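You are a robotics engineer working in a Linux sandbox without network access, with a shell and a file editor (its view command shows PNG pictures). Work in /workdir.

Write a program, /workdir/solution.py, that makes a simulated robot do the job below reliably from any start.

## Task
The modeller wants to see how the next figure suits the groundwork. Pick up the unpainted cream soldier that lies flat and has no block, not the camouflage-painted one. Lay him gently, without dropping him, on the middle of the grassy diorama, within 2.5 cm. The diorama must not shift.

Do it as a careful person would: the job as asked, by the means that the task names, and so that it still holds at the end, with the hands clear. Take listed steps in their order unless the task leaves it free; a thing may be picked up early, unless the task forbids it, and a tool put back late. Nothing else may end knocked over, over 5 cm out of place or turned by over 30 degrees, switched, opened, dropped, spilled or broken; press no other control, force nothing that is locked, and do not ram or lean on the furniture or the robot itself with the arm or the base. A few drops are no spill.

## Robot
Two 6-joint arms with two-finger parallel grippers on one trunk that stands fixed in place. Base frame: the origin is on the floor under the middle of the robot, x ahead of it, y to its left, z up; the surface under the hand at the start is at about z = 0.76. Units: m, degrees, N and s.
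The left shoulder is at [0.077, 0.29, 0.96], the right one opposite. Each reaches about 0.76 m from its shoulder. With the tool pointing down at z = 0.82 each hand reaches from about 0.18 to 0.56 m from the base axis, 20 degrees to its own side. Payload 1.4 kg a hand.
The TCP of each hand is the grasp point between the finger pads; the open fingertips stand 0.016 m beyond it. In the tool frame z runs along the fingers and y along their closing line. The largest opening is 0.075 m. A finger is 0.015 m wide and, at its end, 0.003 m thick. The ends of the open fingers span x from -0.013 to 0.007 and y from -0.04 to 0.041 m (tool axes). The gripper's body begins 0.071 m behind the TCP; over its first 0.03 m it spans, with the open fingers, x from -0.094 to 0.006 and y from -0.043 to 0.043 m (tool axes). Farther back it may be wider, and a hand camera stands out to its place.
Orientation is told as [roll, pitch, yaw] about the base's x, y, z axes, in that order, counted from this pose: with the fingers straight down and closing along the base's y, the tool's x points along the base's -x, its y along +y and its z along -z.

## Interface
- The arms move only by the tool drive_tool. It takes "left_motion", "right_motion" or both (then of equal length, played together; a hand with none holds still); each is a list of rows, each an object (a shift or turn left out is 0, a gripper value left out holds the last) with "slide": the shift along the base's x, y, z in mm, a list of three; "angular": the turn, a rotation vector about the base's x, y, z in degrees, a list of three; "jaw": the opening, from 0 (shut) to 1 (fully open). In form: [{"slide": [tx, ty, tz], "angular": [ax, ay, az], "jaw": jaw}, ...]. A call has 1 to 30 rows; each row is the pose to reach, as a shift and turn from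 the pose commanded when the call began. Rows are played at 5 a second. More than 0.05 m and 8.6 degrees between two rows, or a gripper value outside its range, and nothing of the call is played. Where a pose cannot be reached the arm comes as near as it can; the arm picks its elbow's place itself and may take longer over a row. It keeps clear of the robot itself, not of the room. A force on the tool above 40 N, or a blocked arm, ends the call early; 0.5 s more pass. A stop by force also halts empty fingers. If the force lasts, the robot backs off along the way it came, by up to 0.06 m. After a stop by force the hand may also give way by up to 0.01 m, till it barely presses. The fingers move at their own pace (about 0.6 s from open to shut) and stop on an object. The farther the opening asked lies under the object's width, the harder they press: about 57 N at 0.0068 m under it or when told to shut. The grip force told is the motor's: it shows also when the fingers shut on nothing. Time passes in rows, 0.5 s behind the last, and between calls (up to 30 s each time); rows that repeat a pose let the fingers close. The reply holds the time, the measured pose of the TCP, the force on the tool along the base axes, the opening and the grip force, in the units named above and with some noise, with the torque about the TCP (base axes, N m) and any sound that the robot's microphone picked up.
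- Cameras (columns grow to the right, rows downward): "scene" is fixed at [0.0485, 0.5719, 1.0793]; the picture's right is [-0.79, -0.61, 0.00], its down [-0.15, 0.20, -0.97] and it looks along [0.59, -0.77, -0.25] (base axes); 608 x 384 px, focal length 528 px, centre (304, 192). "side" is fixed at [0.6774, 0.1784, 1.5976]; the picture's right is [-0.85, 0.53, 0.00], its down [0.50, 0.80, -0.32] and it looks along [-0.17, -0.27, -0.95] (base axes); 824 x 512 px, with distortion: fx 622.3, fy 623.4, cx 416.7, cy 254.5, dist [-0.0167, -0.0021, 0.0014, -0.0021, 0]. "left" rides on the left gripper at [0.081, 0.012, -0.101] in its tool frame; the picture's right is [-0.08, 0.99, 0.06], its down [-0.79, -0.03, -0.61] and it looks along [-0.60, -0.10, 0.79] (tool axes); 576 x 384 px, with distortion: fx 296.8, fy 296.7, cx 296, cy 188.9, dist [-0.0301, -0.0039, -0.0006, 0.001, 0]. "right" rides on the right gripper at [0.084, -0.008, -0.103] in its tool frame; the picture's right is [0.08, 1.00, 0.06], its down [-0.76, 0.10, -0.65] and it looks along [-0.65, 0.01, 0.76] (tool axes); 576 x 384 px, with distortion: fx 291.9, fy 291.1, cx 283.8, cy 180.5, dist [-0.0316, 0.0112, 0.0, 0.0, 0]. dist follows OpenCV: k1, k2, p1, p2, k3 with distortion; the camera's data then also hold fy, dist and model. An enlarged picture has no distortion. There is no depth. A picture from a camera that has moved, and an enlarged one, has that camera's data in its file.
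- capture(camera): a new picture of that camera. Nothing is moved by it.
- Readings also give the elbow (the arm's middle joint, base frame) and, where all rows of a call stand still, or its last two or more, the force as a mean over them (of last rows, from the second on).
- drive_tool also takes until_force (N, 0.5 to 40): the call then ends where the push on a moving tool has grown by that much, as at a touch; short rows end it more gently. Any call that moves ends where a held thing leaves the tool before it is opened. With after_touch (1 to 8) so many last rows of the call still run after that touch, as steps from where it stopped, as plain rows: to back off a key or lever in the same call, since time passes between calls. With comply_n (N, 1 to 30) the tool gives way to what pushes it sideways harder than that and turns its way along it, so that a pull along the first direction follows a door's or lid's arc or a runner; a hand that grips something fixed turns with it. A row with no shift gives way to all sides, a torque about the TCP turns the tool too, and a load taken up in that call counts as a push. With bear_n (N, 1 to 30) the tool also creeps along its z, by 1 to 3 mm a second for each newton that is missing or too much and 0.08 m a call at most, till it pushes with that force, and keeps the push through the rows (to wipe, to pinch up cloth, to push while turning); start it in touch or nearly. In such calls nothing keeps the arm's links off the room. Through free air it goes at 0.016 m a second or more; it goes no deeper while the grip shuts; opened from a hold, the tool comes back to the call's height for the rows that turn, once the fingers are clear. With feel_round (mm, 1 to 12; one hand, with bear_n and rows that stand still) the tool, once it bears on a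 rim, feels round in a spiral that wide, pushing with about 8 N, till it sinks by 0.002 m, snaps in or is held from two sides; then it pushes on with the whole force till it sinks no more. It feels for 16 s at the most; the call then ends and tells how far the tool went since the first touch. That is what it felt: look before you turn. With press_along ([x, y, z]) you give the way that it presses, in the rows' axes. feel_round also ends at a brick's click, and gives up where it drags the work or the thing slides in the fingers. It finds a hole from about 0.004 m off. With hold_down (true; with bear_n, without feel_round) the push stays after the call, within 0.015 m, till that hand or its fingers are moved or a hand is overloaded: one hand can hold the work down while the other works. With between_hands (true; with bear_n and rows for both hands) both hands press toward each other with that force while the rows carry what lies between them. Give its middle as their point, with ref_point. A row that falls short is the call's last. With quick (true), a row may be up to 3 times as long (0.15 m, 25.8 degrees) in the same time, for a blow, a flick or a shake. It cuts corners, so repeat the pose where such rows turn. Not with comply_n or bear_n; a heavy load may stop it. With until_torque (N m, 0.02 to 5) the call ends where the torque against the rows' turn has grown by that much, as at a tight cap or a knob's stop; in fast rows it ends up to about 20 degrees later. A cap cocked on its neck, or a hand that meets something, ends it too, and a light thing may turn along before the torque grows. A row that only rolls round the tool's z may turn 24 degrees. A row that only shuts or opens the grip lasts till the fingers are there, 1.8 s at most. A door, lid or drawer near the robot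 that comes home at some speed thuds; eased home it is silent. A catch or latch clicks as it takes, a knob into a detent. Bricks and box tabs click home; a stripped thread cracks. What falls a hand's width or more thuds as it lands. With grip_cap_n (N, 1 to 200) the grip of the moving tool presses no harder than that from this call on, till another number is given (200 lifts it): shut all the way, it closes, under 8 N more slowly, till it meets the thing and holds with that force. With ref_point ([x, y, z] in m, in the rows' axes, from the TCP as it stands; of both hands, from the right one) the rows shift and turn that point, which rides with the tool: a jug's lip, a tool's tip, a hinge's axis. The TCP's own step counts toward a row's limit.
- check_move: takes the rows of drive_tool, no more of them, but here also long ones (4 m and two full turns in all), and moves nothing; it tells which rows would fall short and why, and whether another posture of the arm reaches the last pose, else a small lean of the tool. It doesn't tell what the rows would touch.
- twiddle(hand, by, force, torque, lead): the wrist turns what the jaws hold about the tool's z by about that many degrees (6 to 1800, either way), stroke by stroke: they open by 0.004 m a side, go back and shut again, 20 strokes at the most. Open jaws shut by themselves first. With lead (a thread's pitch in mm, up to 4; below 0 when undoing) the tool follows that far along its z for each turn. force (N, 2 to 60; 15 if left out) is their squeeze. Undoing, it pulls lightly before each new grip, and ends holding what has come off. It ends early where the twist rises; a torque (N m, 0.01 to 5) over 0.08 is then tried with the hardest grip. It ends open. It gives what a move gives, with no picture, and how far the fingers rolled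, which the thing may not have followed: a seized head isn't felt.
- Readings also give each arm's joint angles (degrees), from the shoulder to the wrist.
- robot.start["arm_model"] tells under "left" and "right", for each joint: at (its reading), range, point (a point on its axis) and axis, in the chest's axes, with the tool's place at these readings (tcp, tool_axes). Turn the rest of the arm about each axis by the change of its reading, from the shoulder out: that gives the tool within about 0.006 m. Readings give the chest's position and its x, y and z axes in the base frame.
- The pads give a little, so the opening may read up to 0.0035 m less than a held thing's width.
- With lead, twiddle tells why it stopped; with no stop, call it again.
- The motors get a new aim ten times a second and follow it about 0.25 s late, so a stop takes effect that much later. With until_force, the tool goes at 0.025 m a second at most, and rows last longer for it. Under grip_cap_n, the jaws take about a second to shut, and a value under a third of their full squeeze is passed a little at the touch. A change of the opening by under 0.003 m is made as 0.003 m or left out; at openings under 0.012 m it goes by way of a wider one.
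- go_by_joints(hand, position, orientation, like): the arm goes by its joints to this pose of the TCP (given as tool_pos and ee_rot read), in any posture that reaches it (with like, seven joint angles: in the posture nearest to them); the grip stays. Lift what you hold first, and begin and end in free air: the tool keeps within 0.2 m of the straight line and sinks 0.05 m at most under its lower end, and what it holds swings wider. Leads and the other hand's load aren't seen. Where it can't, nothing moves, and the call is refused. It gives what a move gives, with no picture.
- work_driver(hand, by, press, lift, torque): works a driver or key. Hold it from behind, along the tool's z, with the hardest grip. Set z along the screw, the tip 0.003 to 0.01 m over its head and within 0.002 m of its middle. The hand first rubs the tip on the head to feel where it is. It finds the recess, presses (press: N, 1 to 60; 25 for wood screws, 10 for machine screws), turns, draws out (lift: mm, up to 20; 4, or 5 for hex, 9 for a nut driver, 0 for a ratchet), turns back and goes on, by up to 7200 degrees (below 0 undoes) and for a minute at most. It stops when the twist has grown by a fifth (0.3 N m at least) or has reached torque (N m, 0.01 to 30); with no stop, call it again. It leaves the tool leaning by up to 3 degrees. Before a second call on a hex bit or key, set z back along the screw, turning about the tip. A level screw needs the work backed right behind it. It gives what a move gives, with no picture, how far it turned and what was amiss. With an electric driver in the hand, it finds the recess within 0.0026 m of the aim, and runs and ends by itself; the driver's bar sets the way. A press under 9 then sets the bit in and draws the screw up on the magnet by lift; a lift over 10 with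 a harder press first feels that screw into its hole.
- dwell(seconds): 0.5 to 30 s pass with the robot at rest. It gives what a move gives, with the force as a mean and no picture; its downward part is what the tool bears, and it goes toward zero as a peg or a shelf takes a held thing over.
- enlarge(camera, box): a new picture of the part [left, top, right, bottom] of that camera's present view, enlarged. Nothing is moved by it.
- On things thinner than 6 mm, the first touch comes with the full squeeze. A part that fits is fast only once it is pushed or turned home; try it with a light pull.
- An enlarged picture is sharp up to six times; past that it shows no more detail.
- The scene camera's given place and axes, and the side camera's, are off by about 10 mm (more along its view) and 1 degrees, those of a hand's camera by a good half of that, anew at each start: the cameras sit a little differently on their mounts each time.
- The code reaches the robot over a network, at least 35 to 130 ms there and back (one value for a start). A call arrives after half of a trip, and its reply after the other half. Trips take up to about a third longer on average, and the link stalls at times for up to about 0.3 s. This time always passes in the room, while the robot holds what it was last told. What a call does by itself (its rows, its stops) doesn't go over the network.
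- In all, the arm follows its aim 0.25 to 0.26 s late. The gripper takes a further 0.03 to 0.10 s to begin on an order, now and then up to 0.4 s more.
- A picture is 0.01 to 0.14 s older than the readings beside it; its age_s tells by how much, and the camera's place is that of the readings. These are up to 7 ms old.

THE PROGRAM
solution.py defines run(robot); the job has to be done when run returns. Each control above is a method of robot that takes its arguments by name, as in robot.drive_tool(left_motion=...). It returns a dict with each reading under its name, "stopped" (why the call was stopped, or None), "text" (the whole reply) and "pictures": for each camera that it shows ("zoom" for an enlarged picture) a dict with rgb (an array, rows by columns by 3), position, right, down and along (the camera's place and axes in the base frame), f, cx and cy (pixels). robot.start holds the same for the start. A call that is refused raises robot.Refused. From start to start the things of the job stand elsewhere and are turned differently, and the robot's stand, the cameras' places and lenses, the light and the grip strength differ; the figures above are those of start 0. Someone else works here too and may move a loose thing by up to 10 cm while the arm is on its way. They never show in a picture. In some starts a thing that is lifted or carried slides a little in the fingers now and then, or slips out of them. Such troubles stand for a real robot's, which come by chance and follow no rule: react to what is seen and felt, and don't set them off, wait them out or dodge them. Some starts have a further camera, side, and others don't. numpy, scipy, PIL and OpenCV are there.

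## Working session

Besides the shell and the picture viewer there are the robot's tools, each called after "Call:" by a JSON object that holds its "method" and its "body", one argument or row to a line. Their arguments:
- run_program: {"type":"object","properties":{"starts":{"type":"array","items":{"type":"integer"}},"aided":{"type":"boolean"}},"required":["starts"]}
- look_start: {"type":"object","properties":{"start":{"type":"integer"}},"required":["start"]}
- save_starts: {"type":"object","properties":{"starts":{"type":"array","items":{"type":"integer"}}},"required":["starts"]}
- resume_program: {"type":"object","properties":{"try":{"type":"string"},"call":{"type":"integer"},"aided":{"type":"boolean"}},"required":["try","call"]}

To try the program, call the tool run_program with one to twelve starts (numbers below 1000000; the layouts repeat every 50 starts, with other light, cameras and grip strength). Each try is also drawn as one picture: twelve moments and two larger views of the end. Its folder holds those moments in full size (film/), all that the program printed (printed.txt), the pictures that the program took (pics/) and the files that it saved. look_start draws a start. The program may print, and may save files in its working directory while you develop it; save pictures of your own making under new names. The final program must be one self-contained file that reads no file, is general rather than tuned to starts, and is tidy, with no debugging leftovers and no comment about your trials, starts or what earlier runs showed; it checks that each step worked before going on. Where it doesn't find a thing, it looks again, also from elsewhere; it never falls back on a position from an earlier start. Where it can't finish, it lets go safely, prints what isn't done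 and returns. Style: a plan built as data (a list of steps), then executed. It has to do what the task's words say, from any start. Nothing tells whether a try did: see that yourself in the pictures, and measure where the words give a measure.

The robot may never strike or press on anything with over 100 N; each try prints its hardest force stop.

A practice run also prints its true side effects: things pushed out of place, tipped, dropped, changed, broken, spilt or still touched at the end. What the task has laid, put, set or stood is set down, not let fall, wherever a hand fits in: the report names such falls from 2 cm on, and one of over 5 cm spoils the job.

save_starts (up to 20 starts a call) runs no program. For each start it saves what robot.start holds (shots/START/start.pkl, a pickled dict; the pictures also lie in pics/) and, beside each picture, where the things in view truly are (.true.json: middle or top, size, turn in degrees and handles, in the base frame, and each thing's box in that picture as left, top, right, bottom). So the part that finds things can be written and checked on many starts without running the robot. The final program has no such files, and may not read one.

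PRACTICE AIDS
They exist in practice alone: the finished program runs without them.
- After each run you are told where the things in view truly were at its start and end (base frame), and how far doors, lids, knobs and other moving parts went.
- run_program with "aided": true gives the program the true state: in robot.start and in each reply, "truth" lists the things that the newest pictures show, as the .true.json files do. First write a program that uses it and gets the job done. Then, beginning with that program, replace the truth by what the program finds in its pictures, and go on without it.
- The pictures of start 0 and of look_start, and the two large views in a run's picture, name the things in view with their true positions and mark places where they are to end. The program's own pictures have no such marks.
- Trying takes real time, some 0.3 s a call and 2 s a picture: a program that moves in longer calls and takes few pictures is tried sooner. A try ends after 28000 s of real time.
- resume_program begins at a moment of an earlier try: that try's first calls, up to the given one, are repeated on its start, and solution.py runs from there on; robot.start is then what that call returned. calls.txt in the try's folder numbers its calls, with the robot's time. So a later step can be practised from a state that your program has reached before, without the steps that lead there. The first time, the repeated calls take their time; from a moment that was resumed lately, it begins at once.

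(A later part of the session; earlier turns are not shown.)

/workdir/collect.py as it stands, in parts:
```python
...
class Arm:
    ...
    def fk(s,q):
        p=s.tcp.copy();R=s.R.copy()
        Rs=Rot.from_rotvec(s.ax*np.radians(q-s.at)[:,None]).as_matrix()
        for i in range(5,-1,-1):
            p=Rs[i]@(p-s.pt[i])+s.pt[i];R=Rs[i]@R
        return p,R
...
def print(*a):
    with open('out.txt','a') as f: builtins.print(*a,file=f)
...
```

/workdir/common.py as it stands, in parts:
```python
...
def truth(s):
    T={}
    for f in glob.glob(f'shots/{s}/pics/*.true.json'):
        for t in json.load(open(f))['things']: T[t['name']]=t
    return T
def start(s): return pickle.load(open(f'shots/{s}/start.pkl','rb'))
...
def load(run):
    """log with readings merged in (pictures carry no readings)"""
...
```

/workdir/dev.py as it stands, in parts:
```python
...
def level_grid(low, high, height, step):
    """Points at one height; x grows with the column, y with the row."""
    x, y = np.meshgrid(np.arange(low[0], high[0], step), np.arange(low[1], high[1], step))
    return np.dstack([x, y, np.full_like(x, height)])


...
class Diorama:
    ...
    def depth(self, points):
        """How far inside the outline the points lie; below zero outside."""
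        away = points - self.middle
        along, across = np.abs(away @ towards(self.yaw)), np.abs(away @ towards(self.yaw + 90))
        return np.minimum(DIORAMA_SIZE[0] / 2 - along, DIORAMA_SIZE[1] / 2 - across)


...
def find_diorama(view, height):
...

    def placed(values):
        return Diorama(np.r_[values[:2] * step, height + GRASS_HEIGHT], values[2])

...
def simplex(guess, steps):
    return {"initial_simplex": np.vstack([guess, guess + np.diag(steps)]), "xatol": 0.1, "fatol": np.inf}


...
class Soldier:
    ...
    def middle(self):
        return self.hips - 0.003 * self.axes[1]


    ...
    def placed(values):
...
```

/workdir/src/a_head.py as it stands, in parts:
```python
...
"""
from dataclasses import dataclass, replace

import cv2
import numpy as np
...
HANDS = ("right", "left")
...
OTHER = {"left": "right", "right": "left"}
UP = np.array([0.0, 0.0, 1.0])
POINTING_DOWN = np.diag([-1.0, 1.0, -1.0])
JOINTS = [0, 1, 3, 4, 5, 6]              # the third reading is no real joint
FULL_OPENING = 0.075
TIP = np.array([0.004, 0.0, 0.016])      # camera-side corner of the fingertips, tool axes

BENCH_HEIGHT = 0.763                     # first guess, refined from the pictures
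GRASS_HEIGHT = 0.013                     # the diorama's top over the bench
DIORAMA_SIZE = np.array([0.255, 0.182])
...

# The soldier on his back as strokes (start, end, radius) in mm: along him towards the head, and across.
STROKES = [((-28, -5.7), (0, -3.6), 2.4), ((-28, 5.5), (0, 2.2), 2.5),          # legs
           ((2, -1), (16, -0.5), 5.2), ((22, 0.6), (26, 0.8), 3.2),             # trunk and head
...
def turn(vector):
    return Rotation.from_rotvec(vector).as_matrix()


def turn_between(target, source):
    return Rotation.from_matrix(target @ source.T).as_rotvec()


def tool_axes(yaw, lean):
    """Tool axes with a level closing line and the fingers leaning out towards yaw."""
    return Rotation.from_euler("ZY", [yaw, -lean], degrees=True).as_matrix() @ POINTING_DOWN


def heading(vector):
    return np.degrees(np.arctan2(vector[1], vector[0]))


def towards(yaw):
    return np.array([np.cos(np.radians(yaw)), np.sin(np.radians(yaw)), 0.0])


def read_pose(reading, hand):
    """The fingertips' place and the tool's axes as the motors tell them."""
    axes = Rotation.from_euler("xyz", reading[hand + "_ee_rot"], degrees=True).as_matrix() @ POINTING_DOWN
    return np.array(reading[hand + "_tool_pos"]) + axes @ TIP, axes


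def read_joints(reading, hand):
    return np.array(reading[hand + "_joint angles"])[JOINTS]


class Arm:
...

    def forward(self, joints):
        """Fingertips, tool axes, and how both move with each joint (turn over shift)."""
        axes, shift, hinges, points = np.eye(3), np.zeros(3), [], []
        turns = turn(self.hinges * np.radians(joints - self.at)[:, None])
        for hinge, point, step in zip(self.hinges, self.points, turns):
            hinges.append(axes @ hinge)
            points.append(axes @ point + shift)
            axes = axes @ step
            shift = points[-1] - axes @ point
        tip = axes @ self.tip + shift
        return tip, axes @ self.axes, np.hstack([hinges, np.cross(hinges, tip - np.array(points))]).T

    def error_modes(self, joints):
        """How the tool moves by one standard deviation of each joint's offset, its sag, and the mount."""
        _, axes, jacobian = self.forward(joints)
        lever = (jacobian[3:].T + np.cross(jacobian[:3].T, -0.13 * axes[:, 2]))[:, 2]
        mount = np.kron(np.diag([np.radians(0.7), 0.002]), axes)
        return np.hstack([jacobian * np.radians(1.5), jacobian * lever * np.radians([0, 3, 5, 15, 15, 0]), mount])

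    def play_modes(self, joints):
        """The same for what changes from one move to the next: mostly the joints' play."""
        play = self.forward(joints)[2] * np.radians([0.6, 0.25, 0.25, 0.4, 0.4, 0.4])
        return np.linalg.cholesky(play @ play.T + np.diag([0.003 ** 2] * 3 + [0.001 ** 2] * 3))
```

View /workdir/v/a.png

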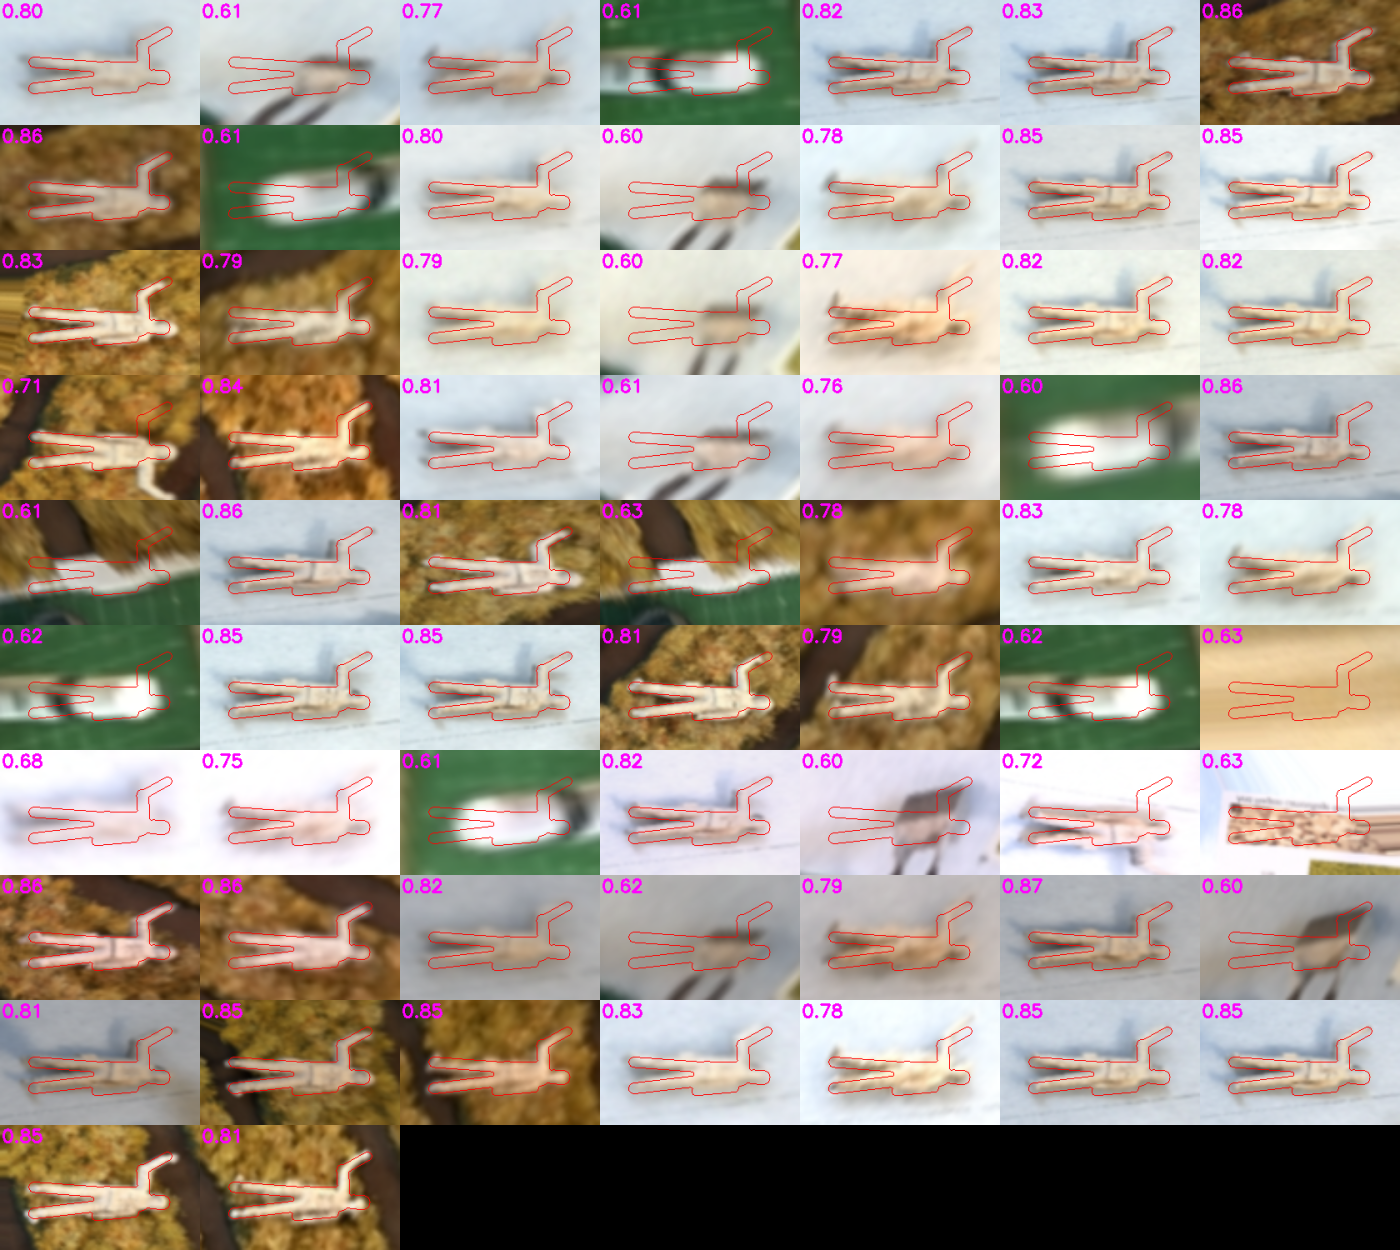

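```bash
cd /workdir && cat > t_desc.py <<'E'
from common import *; from dev import *
np.set_printoptions(suppress=True,linewidth=220,precision=1)
for s in (102,104,108,137,119):
    M=pickle.load(open(f'runs/007_start{s}/moves.pkl','rb'))
    seq=[]
    for a,b in zip(M,M[1:]):
        h=b[0]
        if b[3][h+'_opening']<.02 and b[3][h+'_opening']>.005 and (abs(b[1]-a[1]-[0,0,-.003]).max()<1e-6 or a[3]['stopped']): seq.append(b)
    if not seq: continue
    h=seq[0][0]; print(s,h,'joints',read_joints(seq[-1][3],h))
    P=np.array([b[3][h+'_tool_pos'] for b in seq]); C=np.array([b[1] for b in seq]); out=towards(heading(P[0]-[.077,.29*SIDE[h],0]))
    print(' z  ',(P[:,2]-P[0,2])*1000); print(' lag',(P-C)[:,2]*1000); print(' out',(P-P[0])@out*1000); print(' Fout',np.array([b[3][h+'_wrist_force'] for b in seq])@out); print(' Fz',np.array([b[3][h+'_wrist_force'][2] for b in seq])); print(' pitch',np.array([b[3][h+'_ee_rot'][1] for b in seq]))
    print([ (i,b[3]['stopped']) for i,b in enumerate(seq) if b[3]['stopped']])
E
python t_desc.py
```

```text
102 left joints [ 11.7  36.  110.5  -2.3  90.1   0.1]
 z   [  0.    0.8  -0.4  -2.5  -4.4  -7.6 -10.5 -14.  -16.6 -19.9 -21.9 -22.8 -21.7 -21.3 -23.4 -24.5 -25.  -22.6 -23.6 -23.6 -25.1 -23.1 -23.8 -25.3 -25.4 -26.1]
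 lag [-2.2  1.6  3.4  4.3  5.4  5.2  5.3  4.8  5.2  4.9  5.9  8.  12.1  3.4  4.3  6.2  8.7 14.1  2.   5.   6.5 11.5  2.3  3.8  6.7  9. ]
 out [ 0.   2.2  2.   2.8  3.   3.3  3.7  3.1  3.5  2.1  3.5  4.8  4.9  6.9  8.3  9.8 12.4 13.4 14.4 17.9 18.4 21.5 20.6 20.7 23.7 25.8]
 Fout [ 1.5  1.4  1.8  0.4  1.2 -0.3 -3.3 -0.2  0.   0.5  0.5  0.9  0.4 -1.1 -0.6  0.1  0.9 -2.7  2.  -0.4 -0.4  1.6 -0.2 -1.3 -0.7 -4. ]
 Fz [ 2.1  0.9  1.1  2.   2.7  1.9  3.3  2.3  1.5  2.4  2.6  2.5 -0.4  1.9  1.6  3.7  2.9  1.6  1.6  2.2  2.6  0.5  0.5  2.1  2.3  3.7]
 pitch [-29.5 -30.1 -30.4 -30.4 -30.4 -30.4 -30.4 -30.4 -30.4 -30.4 -30.6 -30.9 -30.9 -31.4 -31.6 -32.  -32.6 -32.8 -33.  -33.9 -34.  -34.8 -34.5 -34.6 -35.3 -35.7]
[(12, 'stopped in row 1 (left hand): the force on the tool passed its limit at 40 N (the readings are from after the stop); the commanded pose is now the measured one'), (17, 'stopped in row 1 (left hand): the force on the tool passed its limit at 40 N (the readings are from after the stop); the commanded pose is now the measured one'), (21, 'stopped in row 1 (left hand): the force on the tool passed its limit at 40 N (the readings are from after the stop); the commanded pose is now the measured one')]
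104 right joints [39.2 65.5 47.7 32.8 90.5  0.4]
 z   [  0.   -0.2  -3.4  -6.7  -9.6 -12.7 -17.7 -21.  -22.2 -26.  -26.3 -27.8 -27.4]
 lag [ 7.5 10.3 10.1  9.8  9.9  9.8  7.8  7.5  9.3  8.5 11.2 12.7 16.1]
 out [0.  0.3 0.9 0.9 1.4 1.4 0.3 0.6 0.5 1.3 1.9 3.2 4.9]
 Fout [-1.2 -0.2  0.2  1.5  0.7  0.7  0.9  1.3 -7.   4.9  0.3 -6.8  4.9]
 Fz [1.5 1.5 2.1 1.1 1.7 1.5 2.1 1.6 2.2 1.4 1.7 2.4 2.7]
 pitch [-32.8 -32.9 -33.  -32.9 -32.9 -32.9 -32.7 -32.7 -32.8 -33.  -33.2 -33.5 -34. ]
[]
108 right joints [41.4 61.1 53.  45.4 90.2  0.5]
 z   [  0.   -3.7  -5.2  -8.7  -8.5  -9.7 -12.1]
 lag [ 0.4 -0.3  1.2  0.7  3.9  5.7  6.3]
 out [ 0.  -0.5 -0.5 -1.4  0.6  1.1  1.3]
 Fout [7.3 4.7 3.7 3.6 1.7 2.7 2.1]
 Fz [0.1 0.4 1.5 0.  1.2 1.4 0.8]
 pitch [-19.9 -19.8 -19.9 -19.8 -20.3 -20.4 -20.5]
[]
137 left joints [  4.2  34.2 115.4  -7.3  90.3   0.1]
 z   [  0.    1.2   0.3  -3.4  -6.2  -9.4 -12.3 -16.1 -18.4 -19.6 -20.4 -20.7]
 lag [-0.7  3.5  5.6  4.9  5.1  4.9  5.   4.2  4.9  6.7  8.9 11.6]
 out [0.  2.4 2.8 3.  3.6 3.7 3.3 3.1 3.4 4.4 5.7 7.9]
 Fout [ 0.7  2.6  1.1  0.2  0.2  0.5 -1.3  0.1  0.5 -0.6  1.1 -1.3]
 Fz [0.6 0.7 1.3 1.5 2.5 1.6 2.6 1.5 2.  1.1 3.6 5.3]
 pitch [-35.6 -36.3 -36.5 -36.3 -36.5 -36.5 -36.5 -36.3 -36.5 -36.7 -37.1 -37.6]
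[]
119 right joints [39.1 67.8 43.1 29.1 90.5  0.5]
 z   [  0.   -3.1  -6.6  -8.8 -10.1 -10.  -10.2]
 lag [-1.7 -1.8 -2.3 -1.5  0.2  3.3  6.1]
 out [ 0.  -0.4 -0.6 -0.6 -0.6 -0.5  0.9]
 Fout [ 2.6  4.9 -0.1  4.1  5.4 10.1  5.4]
 Fz [-0.1  0.4  0.9 -0.1  0.5  1.1  4.1]
 pitch [-39.6 -39.5 -39.5 -39.6 -39.7 -39.7 -40.1]
[]
```

```bash
cd /workdir && cat > t_gap.py <<'E'
from common import *; from dev import *
np.set_printoptions(suppress=True,linewidth=220,precision=1)
ALL=pickle.load(open('all.pkl','rb'))
for s,(B,V) in ALL.items():
    f=lambda k: np.array(V[k].truth['unpainted figurine']['centre']) if 'unpainted figurine' in V[k].truth else np.full(3,np.nan)
    tip=lambda k: V[k].tip+V[k].twist[3:]
    print(s,'true lift',(f('lifted')-f('hover0.035'))[2].round(4)*1000,'vis',((tip('lifted')-tip('touch'))[2]*1000).round(1),'| over: true gap',((f('over')-f('after'))[2]*1000).round(1),'vis gap',((tip('over')-tip('touch'))[2]*1000-13.7).round(1),'vis gap2',((tip('over')[2]-B.height)*1000-13.7-3.3).round(1),'twist z',[(V[k].twist[5]*1000).round(1) for k in('hover0.035','touch','lifted','over','after')],'drift',(tip('touch')-tip('hover0.035'))[:2]*1000)
E
python t_gap.py | sed 's/np.float64//g'
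```

```text
102 true lift 35.0 vis 36.1 | over: true gap 21.0 vis gap 20.8 vis gap2 20.2 twist z [(5.5), (5.5), (4.4), (8.4), (7.4)] drift [3.1 2.1]
104 true lift 36.0 vis 37.0 | over: true gap 28.0 vis gap 27.5 vis gap2 27.4 twist z [(-2.4), (-3.0), (-3.4), (-4.0), (-4.0)] drift [2.3 1.4]
108 true lift 35.0 vis 35.9 | over: true gap 17.0 vis gap 17.6 vis gap2 17.7 twist z [(-3.7), (-4.2), (-4.4), (-7.0), (-6.9)] drift [ 2.2 -0.6]
114 true lift 35.0 vis 35.4 | over: true gap 27.0 vis gap 26.0 vis gap2 25.2 twist z [(2.9), (2.1), (1.7), (0.8), (0.0)] drift [3.8 0.3]
128 true lift 34.0 vis 34.1 | over: true gap 5.0 vis gap 5.7 vis gap2 5.3 twist z [(-1.9), (-2.6), (-2.9), (-4.6), (-4.2)] drift [ 2.  -0.8]
137 true lift 34.0 vis 34.4 | over: true gap 17.0 vis gap 18.4 vis gap2 17.9 twist z [(4.7), (4.9), (3.6), (5.8), (5.6)] drift [1.4 0.1]
119 true lift 35.0 vis 34.6 | over: true gap 9.0 vis gap 8.4 vis gap2 9.6 twist z [(-14.1), (-15.0), (-14.8), (-22.5), (-23.8)] drift [ 2.9 -0.1]
145 true lift 38.0 vis 36.6 | over: true gap 24.0 vis gap 24.7 vis gap2 25.6 twist z [(3.0), (2.7), (2.6), (-0.4), (-4.2)] drift [ 2.5 -0.2]
```

```bash
cd /workdir && cat runs/007_start128/out.txt | cut -c1-260; python - <<'E'
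from common import *; from dev import *
M=pickle.load(open('runs/007_start128/moves.pkl','rb'))
for h,p,R,r in M:
    if 'reach' in r['text'] or r['stopped']: print(r['text'][:500], read_joints(r,h))
print(min(read_joints(r,h)[2] for h,p,R,r in M))
for h,p,R,r in M:
    if .005<r[h+'_opening']<.02: print(p.round(4),np.round((r[h+'_tool_pos']-p)*1000,1),read_joints(r,h))
print(Arm(start(0),'right').limits.T)
E
```

```text
plan (22, 'right', np.float64(37.8634946238784))
moved fig [0. 0. 0.] -85.0 dio [0. 0. 0.]
lags [ 4.5  5.5  8.3  7.3  8.   8.   8.7  8.4  7.3  7.   6.5  6.1  7.   7.5
 10.3 13.1] tip [ 0.5507 -0.1359  0.7641] [-2.3, -1.1, 3.7]
touch err 0.0040990451430145125
unloaded [ 0.5498 -0.1359  0.7655]
grip 0.0122 13.0
lift [ 0.544  -0.1381  0.7999] 0.0122 13.1
[ 0.546 -0.145  0.798]
carried [0.502  0.0437 0.787 ] 0.0122 12.6
[0.509 0.034 0.783]
lags [-9.3 -8.8 -5.9 -2.9 -2. ] tip [0.506  0.0465 0.7829] [5.0, 3.3, -0.1]
touch err 0.008853792382409797
END {'name': 'unpainted figurine', 'centre': [0.516, 0.038, 0.778], 'size': [0.027, 0.009, 0.057], 'yaw': -52.0, 'tilt': 95, 'foot_top_z': [0.768, 0.788]} off [ 0.007 -0.011  0.011] dio [0. 0. 0.]
30.8
[ 0.5458 -0.1374  0.7849] [-1.4  0.3 -4.1] [19.2 53.3 73.1 32.5 95.2 13.3]
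[ 0.5458 -0.1374  0.8269] [ -4.3  -0.9 -11.9] [19.1 50.4 70.2 39.2 95.2 13.3]
[0.5068 0.0473 0.8149] [4.1 0.2 5.9] [37.7 68.2 35.2 54.  90.2  0.3]
[0.5025 0.047  0.8149] [ -2.4  -4.7 -12.8] [37.9 67.5 40.4 51.8 90.2  0.3]
[0.5025 0.047  0.8119] [-0.8 -3.6 -9.3] [37.9 67.1 41.3 50.7 90.2  0.3]
[0.5025 0.047  0.8089] [-0.9 -3.4 -8.8] [37.9 67.1 41.8 50.1 90.2  0.3]
[0.5025 0.047  0.8059] [ 0.1 -2.8 -5.9] [37.9 67.1 41.8 49.8 90.2  0.3]
[0.5025 0.047  0.8029] [ 1.  -2.  -2.9] [37.9 67.1 41.8 49.5 90.2  0.3]
[0.5025 0.047  0.7999] [ 1.3 -2.2 -2. ] [37.9 67.2 42.3 48.9 90.2  0.3]
[0.5025 0.047  0.7935] [3.1 0.  3.1] [37.9 67.1 42.8 47.7 90.2  0.3]
[[-148.  -88.    2.  -88.    2. -118.]
 [ 173.  118.  175.   88.  178.  118.]]
```

```bash
cd /workdir && python - <<'E'
p='/workdir/src/a_head.py'; s=open(p).read()
a=s.index('    def forward(self'); b=s.index('    def error_modes')
s=s[:a]+'''    def forward(self, joints):
        """Fingertips, tool axes, and how both move with each joint (turn over shift). Takes many postures, too."""
        axes, shift, hinges, points = turn(np.zeros_like(joints[..., :3])), 0, [], []
        for hinge, point, angle in zip(self.hinges, self.points, np.radians(joints - self.at).T):
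            hinges.append(axes @ hinge)
            points.append(axes @ point + shift)
            axes = axes @ turn(np.multiply.outer(angle, hinge))
            shift = points[-1] - axes @ point
        tip = axes @ self.tip + shift
        jacobian = np.concatenate([hinges, np.cross(hinges, tip - np.array(points))], axis=-1)
        return tip, axes @ self.axes, np.moveaxis(jacobian, 0, -1)

    def solve(self, tip, axes, elbow=LEAST_ELBOW):
        """The joint angles that come nearest to a pose, and whether they reach it. Takes many poses, too."""
        low, high = self.limits[:, 0] + 3.0, self.limits[:, 1] - 3.0
        low[2] = elbow
        joints = np.clip(self.at, low, high) * np.ones_like(tip[..., :1])
        for _ in range(25):
            here, tool, jacobian = self.forward(joints)
            miss = np.concatenate([turn_between(axes, tool), tip - here], axis=-1)
            back = np.swapaxes(jacobian, -1, -2)
            pull = (back @ miss[..., None])[..., 0]
            back = back * np.where(pull > 0, joints < high, joints > low)[..., None]
            step = np.linalg.solve(back @ np.swapaxes(back, -1, -2) + 1e-5 * np.eye(6), back @ miss[..., None])
            joints = np.clip(joints + np.clip(np.degrees(step[..., 0]), -15, 15), low, high)
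        return joints, np.linalg.norm(miss, axis=-1) < 0.0005

'''+s[b:]
s=s.replace('target @ source.T','target @ np.swapaxes(source, -1, -2)')
s=s.replace('Rotation.from_euler("ZY", [yaw, -lean], degrees=True).as_matrix() @ POINTING_DOWN','Rotation.from_euler("ZY", np.stack(np.broadcast_arrays(yaw, -lean), axis=-1), degrees=True).as_matrix() @ POINTING_DOWN')
s=s.replace('FULL_OPENING = 0.075','LEAST_ELBOW = 36.0                       # a straighter elbow is hard to steer\nFULL_OPENING = 0.075')
open(p,'w').write(s)
E
cat src/*.py > dev.py
cat > t_fric.py <<'E'
from common import *; from dev import *
np.set_printoptions(suppress=True,linewidth=220,precision=2)
img=np.full((8*150,6*250,3),255,np.uint8)
for n,s in enumerate((102,104,108,114,128,137,119,145)):
    M=pickle.load(open(f'runs/007_start{s}/moves.pkl','rb')); st=pickle.load(open(f'runs/007_start{s}/log.pkl','rb'))[0][1]
    h=M[-1][0]; A=Arm(st,h); prev=read_joints(st,h); D=[];fk=[]
    for hh,p,R,r in M:
        if hh!=h: continue
        q=read_joints(r,h); fk.append(A.forward(q)[0]-read_pose(r,h)[0])
        qm,_=A.solve(*read_pose(r,h),elbow=15)
        qc,ok=A.solve(p+R@TIP,R,elbow=15)
        if ok and not r['stopped']: D.append((q-prev,qc-qm,q-qm))
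        prev=q
    D=np.array(D); print(s,h,'fk',np.abs(fk).max(0)*1000,'q-qm',np.abs(D[:,2]).max(0))
    for j in range(6):
        cv2.line(img,(j*250,n*150+75),(j*250+240,n*150+75),(0,0,0)); cv2.line(img,(j*250+125,n*150+15),(j*250+125,n*150+135),(0,0,0))
        for k in (-1,1): cv2.line(img,(j*250,n*150+75+30*k),(j*250+240,n*150+75+30*k),(200,200,200))
        for i,(d,l,_) in enumerate(D): cv2.circle(img,(int(j*250+125+25*np.arcsinh(d[j]*2)),int(n*150+75-30*l[j])),2,(int(255*i/len(D)),0,255-int(255*i/len(D))),-1)
cv2.imwrite('v/a.png',img)
E
python t_fric.py
```

```text
102 left fk [0.57 0.65 0.72] q-qm [0.08 0.19 0.35 0.27 0.1  0.12]
104 right fk [0.98 0.92 0.76] q-qm [0.11 0.19 0.34 0.24 0.11 0.13]
108 right fk [0.64 0.69 0.54] q-qm [0.08 0.13 0.19 0.14 0.1  0.08]
114 right fk [0.74 0.48 0.9 ] q-qm [0.07 0.12 0.18 0.18 0.11 0.09]
128 right fk [0.5  0.59 0.62] q-qm [0.08 0.19 0.29 0.19 0.09 0.1 ]
137 left fk [0.64 0.95 0.69] q-qm [0.08 0.21 0.41 0.28 0.09 0.1 ]
119 right fk [0.6  0.48 0.88] q-qm [0.06 0.2  0.37 0.17 0.13 0.09]
145 right fk [0.52 0.65 0.57] q-qm [0.08 0.28 0.65 0.38 0.08 0.12]
```

View /workdir/v/a.png

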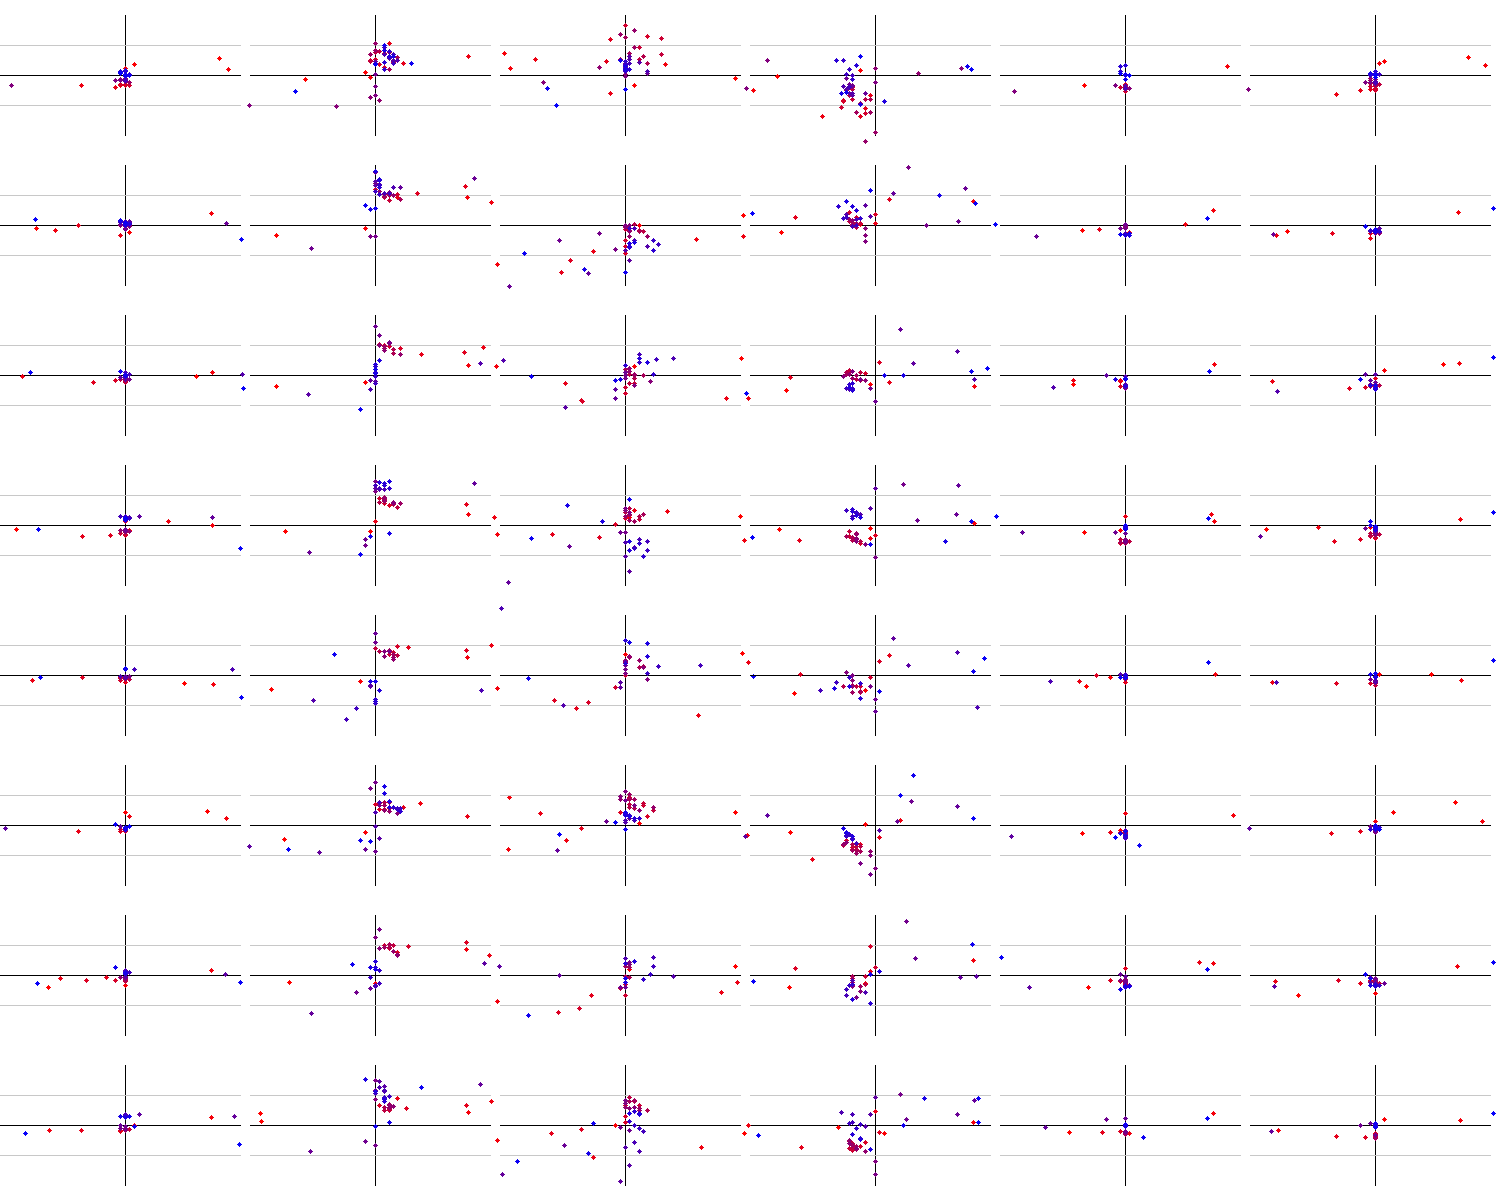

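```bash
cd /workdir && cat > t_fric2.py <<'E'
from common import *; from dev import *
np.set_printoptions(suppress=True,linewidth=220,precision=2)
D=[]
for n,s in enumerate((102,104,108,114,128,137,119,145)):
    M=pickle.load(open(f'runs/007_start{s}/moves.pkl','rb')); st=pickle.load(open(f'runs/007_start{s}/log.pkl','rb'))[0][1]
    for h in HANDS:
        A=Arm(st,h); prev=A.solve(*read_pose(st,h),elbow=15)[0]; pp=np.zeros(3)
        for hh,p,R,r in M:
            if hh!=h: continue
            qm,_=A.solve(*read_pose(r,h),elbow=15)
            qc,ok=A.solve(p+R@TIP,R,elbow=15)
            small=abs(p-pp)[:2].max()<1e-6 and abs(p-pp)[2]<.02
            if ok and not r['stopped'] and not small and not (s==102 and np.linalg.norm(p-pp)<.02): D.append((s,prev,qc,qm,A.forward(qm)[2],p-pp))
            prev=qm; pp=p
S,P,C,Q,J,dp=[np.array(x) for x in zip(*D)]
def res(x,m=slice(None)):
    lag=np.clip(C-P,x[:6]-x[6:],x[:6]+x[6:]); e=np.einsum('nij,nj->ni',J,np.radians(C-lag-Q))*[100,100,100,1000,1000,1000]
    return e[m]
print(len(S),'none',res(np.zeros(12)).std(0),abs(res(np.zeros(12))).max(0))
x0=np.r_[np.zeros(6),.25,.8,.6,.4,.3,.4]
x=optimize.least_squares(lambda x:res(x).ravel(),x0).x; print(x); print('global',res(x).std(0),abs(res(x)).max(0))
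y=optimize.least_squares(lambda x:res(np.r_[np.zeros(6),x]).ravel(),x0[6:]).x; y=np.r_[np.zeros(6),y]; print(y); print('global0',res(y).mean(0),res(y).std(0),abs(res(y)).max(0))
for s in set(S):
    m=S==s; y=optimize.least_squares(lambda y:np.r_[res(y,m).ravel(),(y-x)*3],x).x; print(s,y[[1,2,3,7,8,9]],res(x,m)[:,5].round(0),res(y,m)[:,5].std().round(1))
E
python t_fric2.py
```

```text
102 none [0.65 0.92 0.53 2.34 1.6  5.19] [ 1.94  2.39  1.27  6.89  5.07 13.03]
[ 0.01  0.01 -0.28  0.11  0.01  0.04  0.17  0.69  0.32  0.28  0.26  0.36]
global [0.4  0.78 0.19 1.91 1.27 2.43] [ 1.43  2.5   0.5   6.77  3.67 13.01]
[0.   0.   0.   0.   0.   0.   0.17 0.66 0.38 0.29 0.27 0.34]
global0 [ 0.08 -0.07 -0.04  0.65  0.31  0.79] [0.43 0.79 0.19 1.97 1.32 2.54] [ 1.29  2.42  0.52  8.    3.98 11.9 ]
128 [-0.88  0.95 -0.89  0.79  0.13  0.32] [ -3.   0.   4.   1.   0.  -1.   3.  -2.   6. -13.   1.  -3.] 2.4
102 [ 0.29 -0.56  0.28  0.85  0.45  0.03] [-0.  2.  0. -1. -2. -4. -1.  2.  1.  2.] 1.2
104 [ 0.   -0.14 -0.06  0.62  0.37  0.39] [-2.  2.  3. -0. -0. -1. -2.  1. -1. -1.  4. -2. -2. -2.] 1.8
137 [ 0.14 -0.35  0.24  0.74  0.52  0.29] [-1.  1. -0. -2. -0. -0. -0. -1. -1.  3. -1.  0. -0.] 1.0
108 [-0.31  0.18 -0.41  0.72  0.24  0.23] [-3. -2.  3. -1.  1. -0.  2. -2. -4.  2.  2. -1.] 1.5
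145 [ 0.22 -0.62  0.31  0.68  0.34  0.22] [-2.  1.  3.  1. -1. -1. -1.  2. -1. -1.  4. -2.  2. -1.] 1.8
114 [-0.01 -0.31  0.26  0.73  0.36  0.26] [-2.  1.  2. -2. -1. -1. -2.  3. -1. -1. -3.  3.  3. -2.] 2.0
119 [ 0.2  -0.52  0.32  0.58  0.34  0.43] [-2.  0.  5.  0. -0. -0. -5.  3. -1. -1. -1. -1. -2.] 2.1
```

```bash
cd /workdir && python - <<'E'
p='/workdir/src/a_head.py'; s=open(p).read()
s=s.replace('''
BENCH_HEIGHT =''','''FRICTION = np.array([0.2, 0.68, 0.38, 0.3, 0.27, 0.35])       # degrees that each joint trails its command

BENCH_HEIGHT =''',1)
s=s.replace('''
# The soldier on his back as''','''TOUCH_HEIGHT = 0.0033                    # TIP over a surface that the fingers touch
HOVER_HEIGHT = 0.038                     # low, so that a slip is no long fall
LEANS = (20, 24, 28, 32, 36, 39, 42)     # with more, the hand camera would touch the bench
GRIP_FORCE = 15
LIKENESS = 0.7                           # how well the soldier's outline has to fit
ON_THE_MIDDLE = 0.018                    # the 2.5 cm asked for, less what the pictures may be off

# Hand poses as (x, y, z, yaw, lean). Each later pair is for looking again from elsewhere.
BARE_SPOTS = [{"left": (0.245, 0.20, 0.915, 0, -5), "right": (0.245, -0.20, 0.915, 0, -5)},
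              {"left": (0.27, 0.30, 0.90, 0, -5), "right": (0.27, -0.10, 0.90, 0, -5)},
              {"left": (0.30, 0.12, 0.88, 0, -10), "right": (0.30, -0.28, 0.88, 0, -10)}]
LOOKOUTS = [{"left": (0.31, 0.20, 1.075, 0, 16), "right": (0.35, -0.13, 1.035, 0, 15)},
            {"left": (0.32, 0.14, 1.04, -20, 14), "right": (0.33, -0.24, 1.03, 15, 20)},
            {"left": (0.25, 0.24, 1.03, -10, 12), "right": (0.25, -0.12, 1.00, 5, 6)}]

# The soldier on his back as''',1)
s=s.replace('''    return np.array([np.cos(np.radians(yaw)), np.sin(np.radians(yaw)), 0.0])''','''    return np.array([np.cos(np.radians(yaw)), np.sin(np.radians(yaw)), 0.0])


def level_distance(here, there):
    return np.linalg.norm((here - there)[:2])''')
s=s.replace("from dataclasses import dataclass, replace\n","from dataclasses import dataclass, replace\nfrom typing import Callable\n")
open(p,'w').write(s)
p='/workdir/src/d_soldier.py'; s=open(p).read()
a=s.index('    def placed(values):')
s=s[:a]+'''    def placed(values, yaw, face):
        soldier = Soldier(guess.hips + np.r_[values[:2], 0] * 0.002, yaw + 4 * values[2], face,
                          1 + 0.15 * np.tanh(values[3] / 4))
        pixels = ((places @ soldier.axes + soldier.hips - grid[0, 0])[..., :2] / step).astype(np.float32)
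        *cues, cream, seen = cv2.remap(layers, pixels, None, cv2.INTER_LINEAR).reshape(-1, 4).T
        spread = np.cov([shape, *cues], aweights=weights * (seen > 0.99) + 1e-9)
        likeness = np.max(spread[0, 1:] / np.sqrt((spread[0, 0] + 1e-6) * (spread.diagonal()[1:] + 1)))
        soldier.likeness = likeness * (np.average(cream * seen, weights=shape) > 0.65)
        soldier.dbg = cv2.remap(cv2.pyrDown(image), pixels, None, cv2.INTER_LINEAR), shape.reshape(places.shape[:2]), np.average(cream * seen, weights=shape), likeness #DBG
        return -likeness, soldier

    def fitted(*pose):
        return placed(optimize.minimize(lambda values: placed(values, *pose)[0], np.zeros(4), method="Nelder-Mead",
                                        options=simplex(np.zeros(4), np.ones(4))).x, *pose)[1]

    return most_alike(fitted(guess.yaw + about, face) for about in (0, 180) for face in (1, -1))


def most_alike(soldiers):
    return max(soldiers, key=lambda soldier: soldier.likeness)


'''
open(p,'w').write(s)
E
cat > src/e_route.py <<'E'
@dataclass
class Route:
    hand: str
    lean: float             # the same at both ends, so that he is laid as flat as he was taken
    grip_turn: float        # the hand's yaw against the soldier's
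    spot: np.ndarray        # where he is laid, from the diorama's middle
    yaw: float              # the hand's yaw there


def reach_costs(arm, places, yaws):
    """A table over LEANS and the places: zero where the hand gets to the place and over it, else infinite."""
    places = np.broadcast_to(places, (len(yaws), 3))
    return np.array([np.where(arm.solve(places, axes)[1] & arm.solve(places + HOVER_HEIGHT * UP, axes)[1], 0, np.inf)
                     for axes in (tool_axes(yaws, lean) for lean in LEANS)])


def middle_spots(arm, diorama):
    """Spots on the middle, or a little short of it, with the hand's yaws and a table of costs."""
    short = np.array([0, 0.004, 0.008])
    yaw = heading(diorama.middle - arm.points[0])
    spots, yaws = -np.outer(short, towards(yaw)), np.full(len(short), yaw)
    return spots, yaws, reach_costs(arm, diorama.middle + spots, yaws) + 2000 * short


def relay_spots(arm, other, diorama):
    """The same for spots on the grass from which the other arm can take him on to the middle."""
    grid = level_grid([-0.12, -0.12], [0.121, 0.121], 0, 0.03).reshape(-1, 3)
    grid, turns = grid[diorama.depth(diorama.middle + grid) > 0.035], np.arange(-40.0, 41.0, 10.0)
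    spots, yaws = np.repeat(grid, len(turns), axis=0), np.tile(turns, len(grid))
    onward = (LEANS + middle_spots(other, diorama)[2].min(axis=1))[:, None]
    onward = (onward + reach_costs(other, diorama.middle + spots, yaws)).min(axis=0)
    return spots, yaws, reach_costs(arm, diorama.middle + spots, yaws) + onward


def choose_route(arms, soldier, diorama):
    """The easiest way to the middle with one hand; failing that, to a spot that both hands reach."""
    across = [(about + skew, 0.02 * skew ** 2) for about in (0, 180) for skew in range(-40, 41, 10)]
    lengthwise = [(about + skew, 30 + abs(skew)) for about in (-90, 90) for skew in (-10, 0, 10)]
    turns, awkward = np.array(across + lengthwise).T
    for relay in (False, True):
        routes = []
        for hand, arm in arms.items():
            grips = reach_costs(arm, soldier.hips, soldier.yaw + turns) + awkward
            if np.isfinite(grips).any():
                spots, yaws, lays = relay_spots(arm, arms[OTHER[hand]], diorama) if relay else middle_spots(arm, diorama)
                routes += [(lean + grip.min() + lay.min(),
                            Route(hand, lean, turns[grip.argmin()], spots[lay.argmin()], yaws[lay.argmin()]))
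                           for lean, grip, lay in zip(LEANS, grips, lays)]
        cost, route = min(routes, key=lambda option: option[0], default=(np.inf, None))
        if np.isfinite(cost):
            return route
    return None


E
cat src/*.py > dev.py
cat > t_route.py <<'E'
from common import *; from dev import *; import time
for s in range(50):
    T=truth(s); st=start(s); A={h:Arm(st,h) for h in HANDS}
    f,d=T['unpainted figurine'],T['grassy diorama']; z=T['blue paper towel']['centre'][2]
    so=Soldier(np.r_[f['centre'][:2],z]+[0,.004,0],f['yaw']+90,1); D=Diorama(np.r_[d['centre'][:2],z+.013],d['yaw'])
    t=time.time(); r=choose_route(A,so,D)
    print(s,r.hand[0],r.lean,int(r.grip_turn),(r.spot[:2]*1000).round(),round(r.yaw),'cam %d side %d'%(1000*D.depth(so.hips-.13*towards(so.yaw+r.grip_turn)),1000*D.depth(so.hips)),'%.1fs'%(time.time()-t),end=' | ' if s%2==0 else '\n')
E
python t_route.py
```

```text
0 r 39 10 [-60. -60.] 0 cam -80 side -56 1.4s | 1 r 42 0 [-0. -0.] 44 cam -134 side -109 0.4s
2 l 28 -10 [-0.  0.] -12 cam -113 side -62 0.4s | 3 l 32 -10 [-0.  0.] -10 cam -139 side -164 0.4s
4 r 32 0 [-0. -0.] 39 cam -91 side -75 0.4s | 5 r 39 0 [-0. -0.] 36 cam -37 side -41 0.3s
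6 r 20 0 [-0. -0.] 34 cam -93 side -91 0.4s | 7 r 36 0 [-0. -0.] 40 cam -120 side -136 0.4s
8 r 20 0 [-0. -0.] 41 cam -122 side -112 0.3s | 9 r 39 0 [-0. -0.] 39 cam -58 side -60 0.4s
10 r 28 0 [-0. -0.] 37 cam -56 side -53 0.4s | 11 r 36 0 [-0. -0.] 35 cam -81 side -117 0.3s
12 r 36 0 [-0. -0.] 39 cam -158 side -126 0.4s | 13 r 42 0 [-30. -60.] 10 cam -82 side -87 1.3s
14 r 32 0 [-0. -0.] 38 cam -38 side -31 0.4s | 15 r 42 0 [-0. -0.] 35 cam -91 side -40 0.3s
16 r 42 0 [-6. -5.] 39 cam -99 side -88 0.3s | 17 r 39 0 [-0. -0.] 38 cam -96 side -55 0.4s
18 r 28 0 [-0. -0.] 34 cam -62 side -49 0.3s | 19 r 42 0 [-0. -0.] 39 cam -88 side -43 0.4s
20 r 20 0 [-0. -0.] 37 cam -76 side -23 0.4s | 21 r 32 0 [-0. -0.] 35 cam -99 side -76 0.4s
22 r 24 0 [-0. -0.] 37 cam -101 side -44 0.4s | 23 r 36 0 [-0. -0.] 39 cam -108 side -47 0.3s
24 r 32 0 [-0. -0.] 35 cam -53 side -32 0.4s | 25 l 36 -10 [-0.  0.] -11 cam -102 side -120 0.4s
26 l 36 -10 [-0.  0.] -17 cam -96 side -55 0.4s | 27 r 24 0 [-0. -0.] 36 cam -102 side -46 0.4s
28 r 24 0 [-0. -0.] 38 cam -121 side -44 0.4s | 29 r 32 0 [-0. -0.] 41 cam -152 side -143 0.4s
30 l 32 0 [-0.  0.] -17 cam -69 side -67 0.4s | 31 r 28 0 [-0. -0.] 44 cam -87 side -76 0.4s
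32 l 39 -10 [-0.  0.] -14 cam -95 side -59 0.4s | 33 r 42 0 [-6. -5.] 38 cam -127 side -118 0.3s
34 r 42 0 [-0. -0.] 41 cam -93 side -42 0.4s | 35 r 32 0 [-0. -0.] 44 cam -103 side -54 0.4s
36 r 28 0 [-0. -0.] 45 cam -87 side -64 0.4s | Traceback (most recent call last):
  File "/workdir/t_route.py", line 4, in <module>
    f,d=T['unpainted figurine'],T['grassy diorama']; z=T['blue paper towel']['centre'][2]
                                                       ~^^^^^^^^^^^^^^^^^^^^
KeyError: 'blue paper towel'
```

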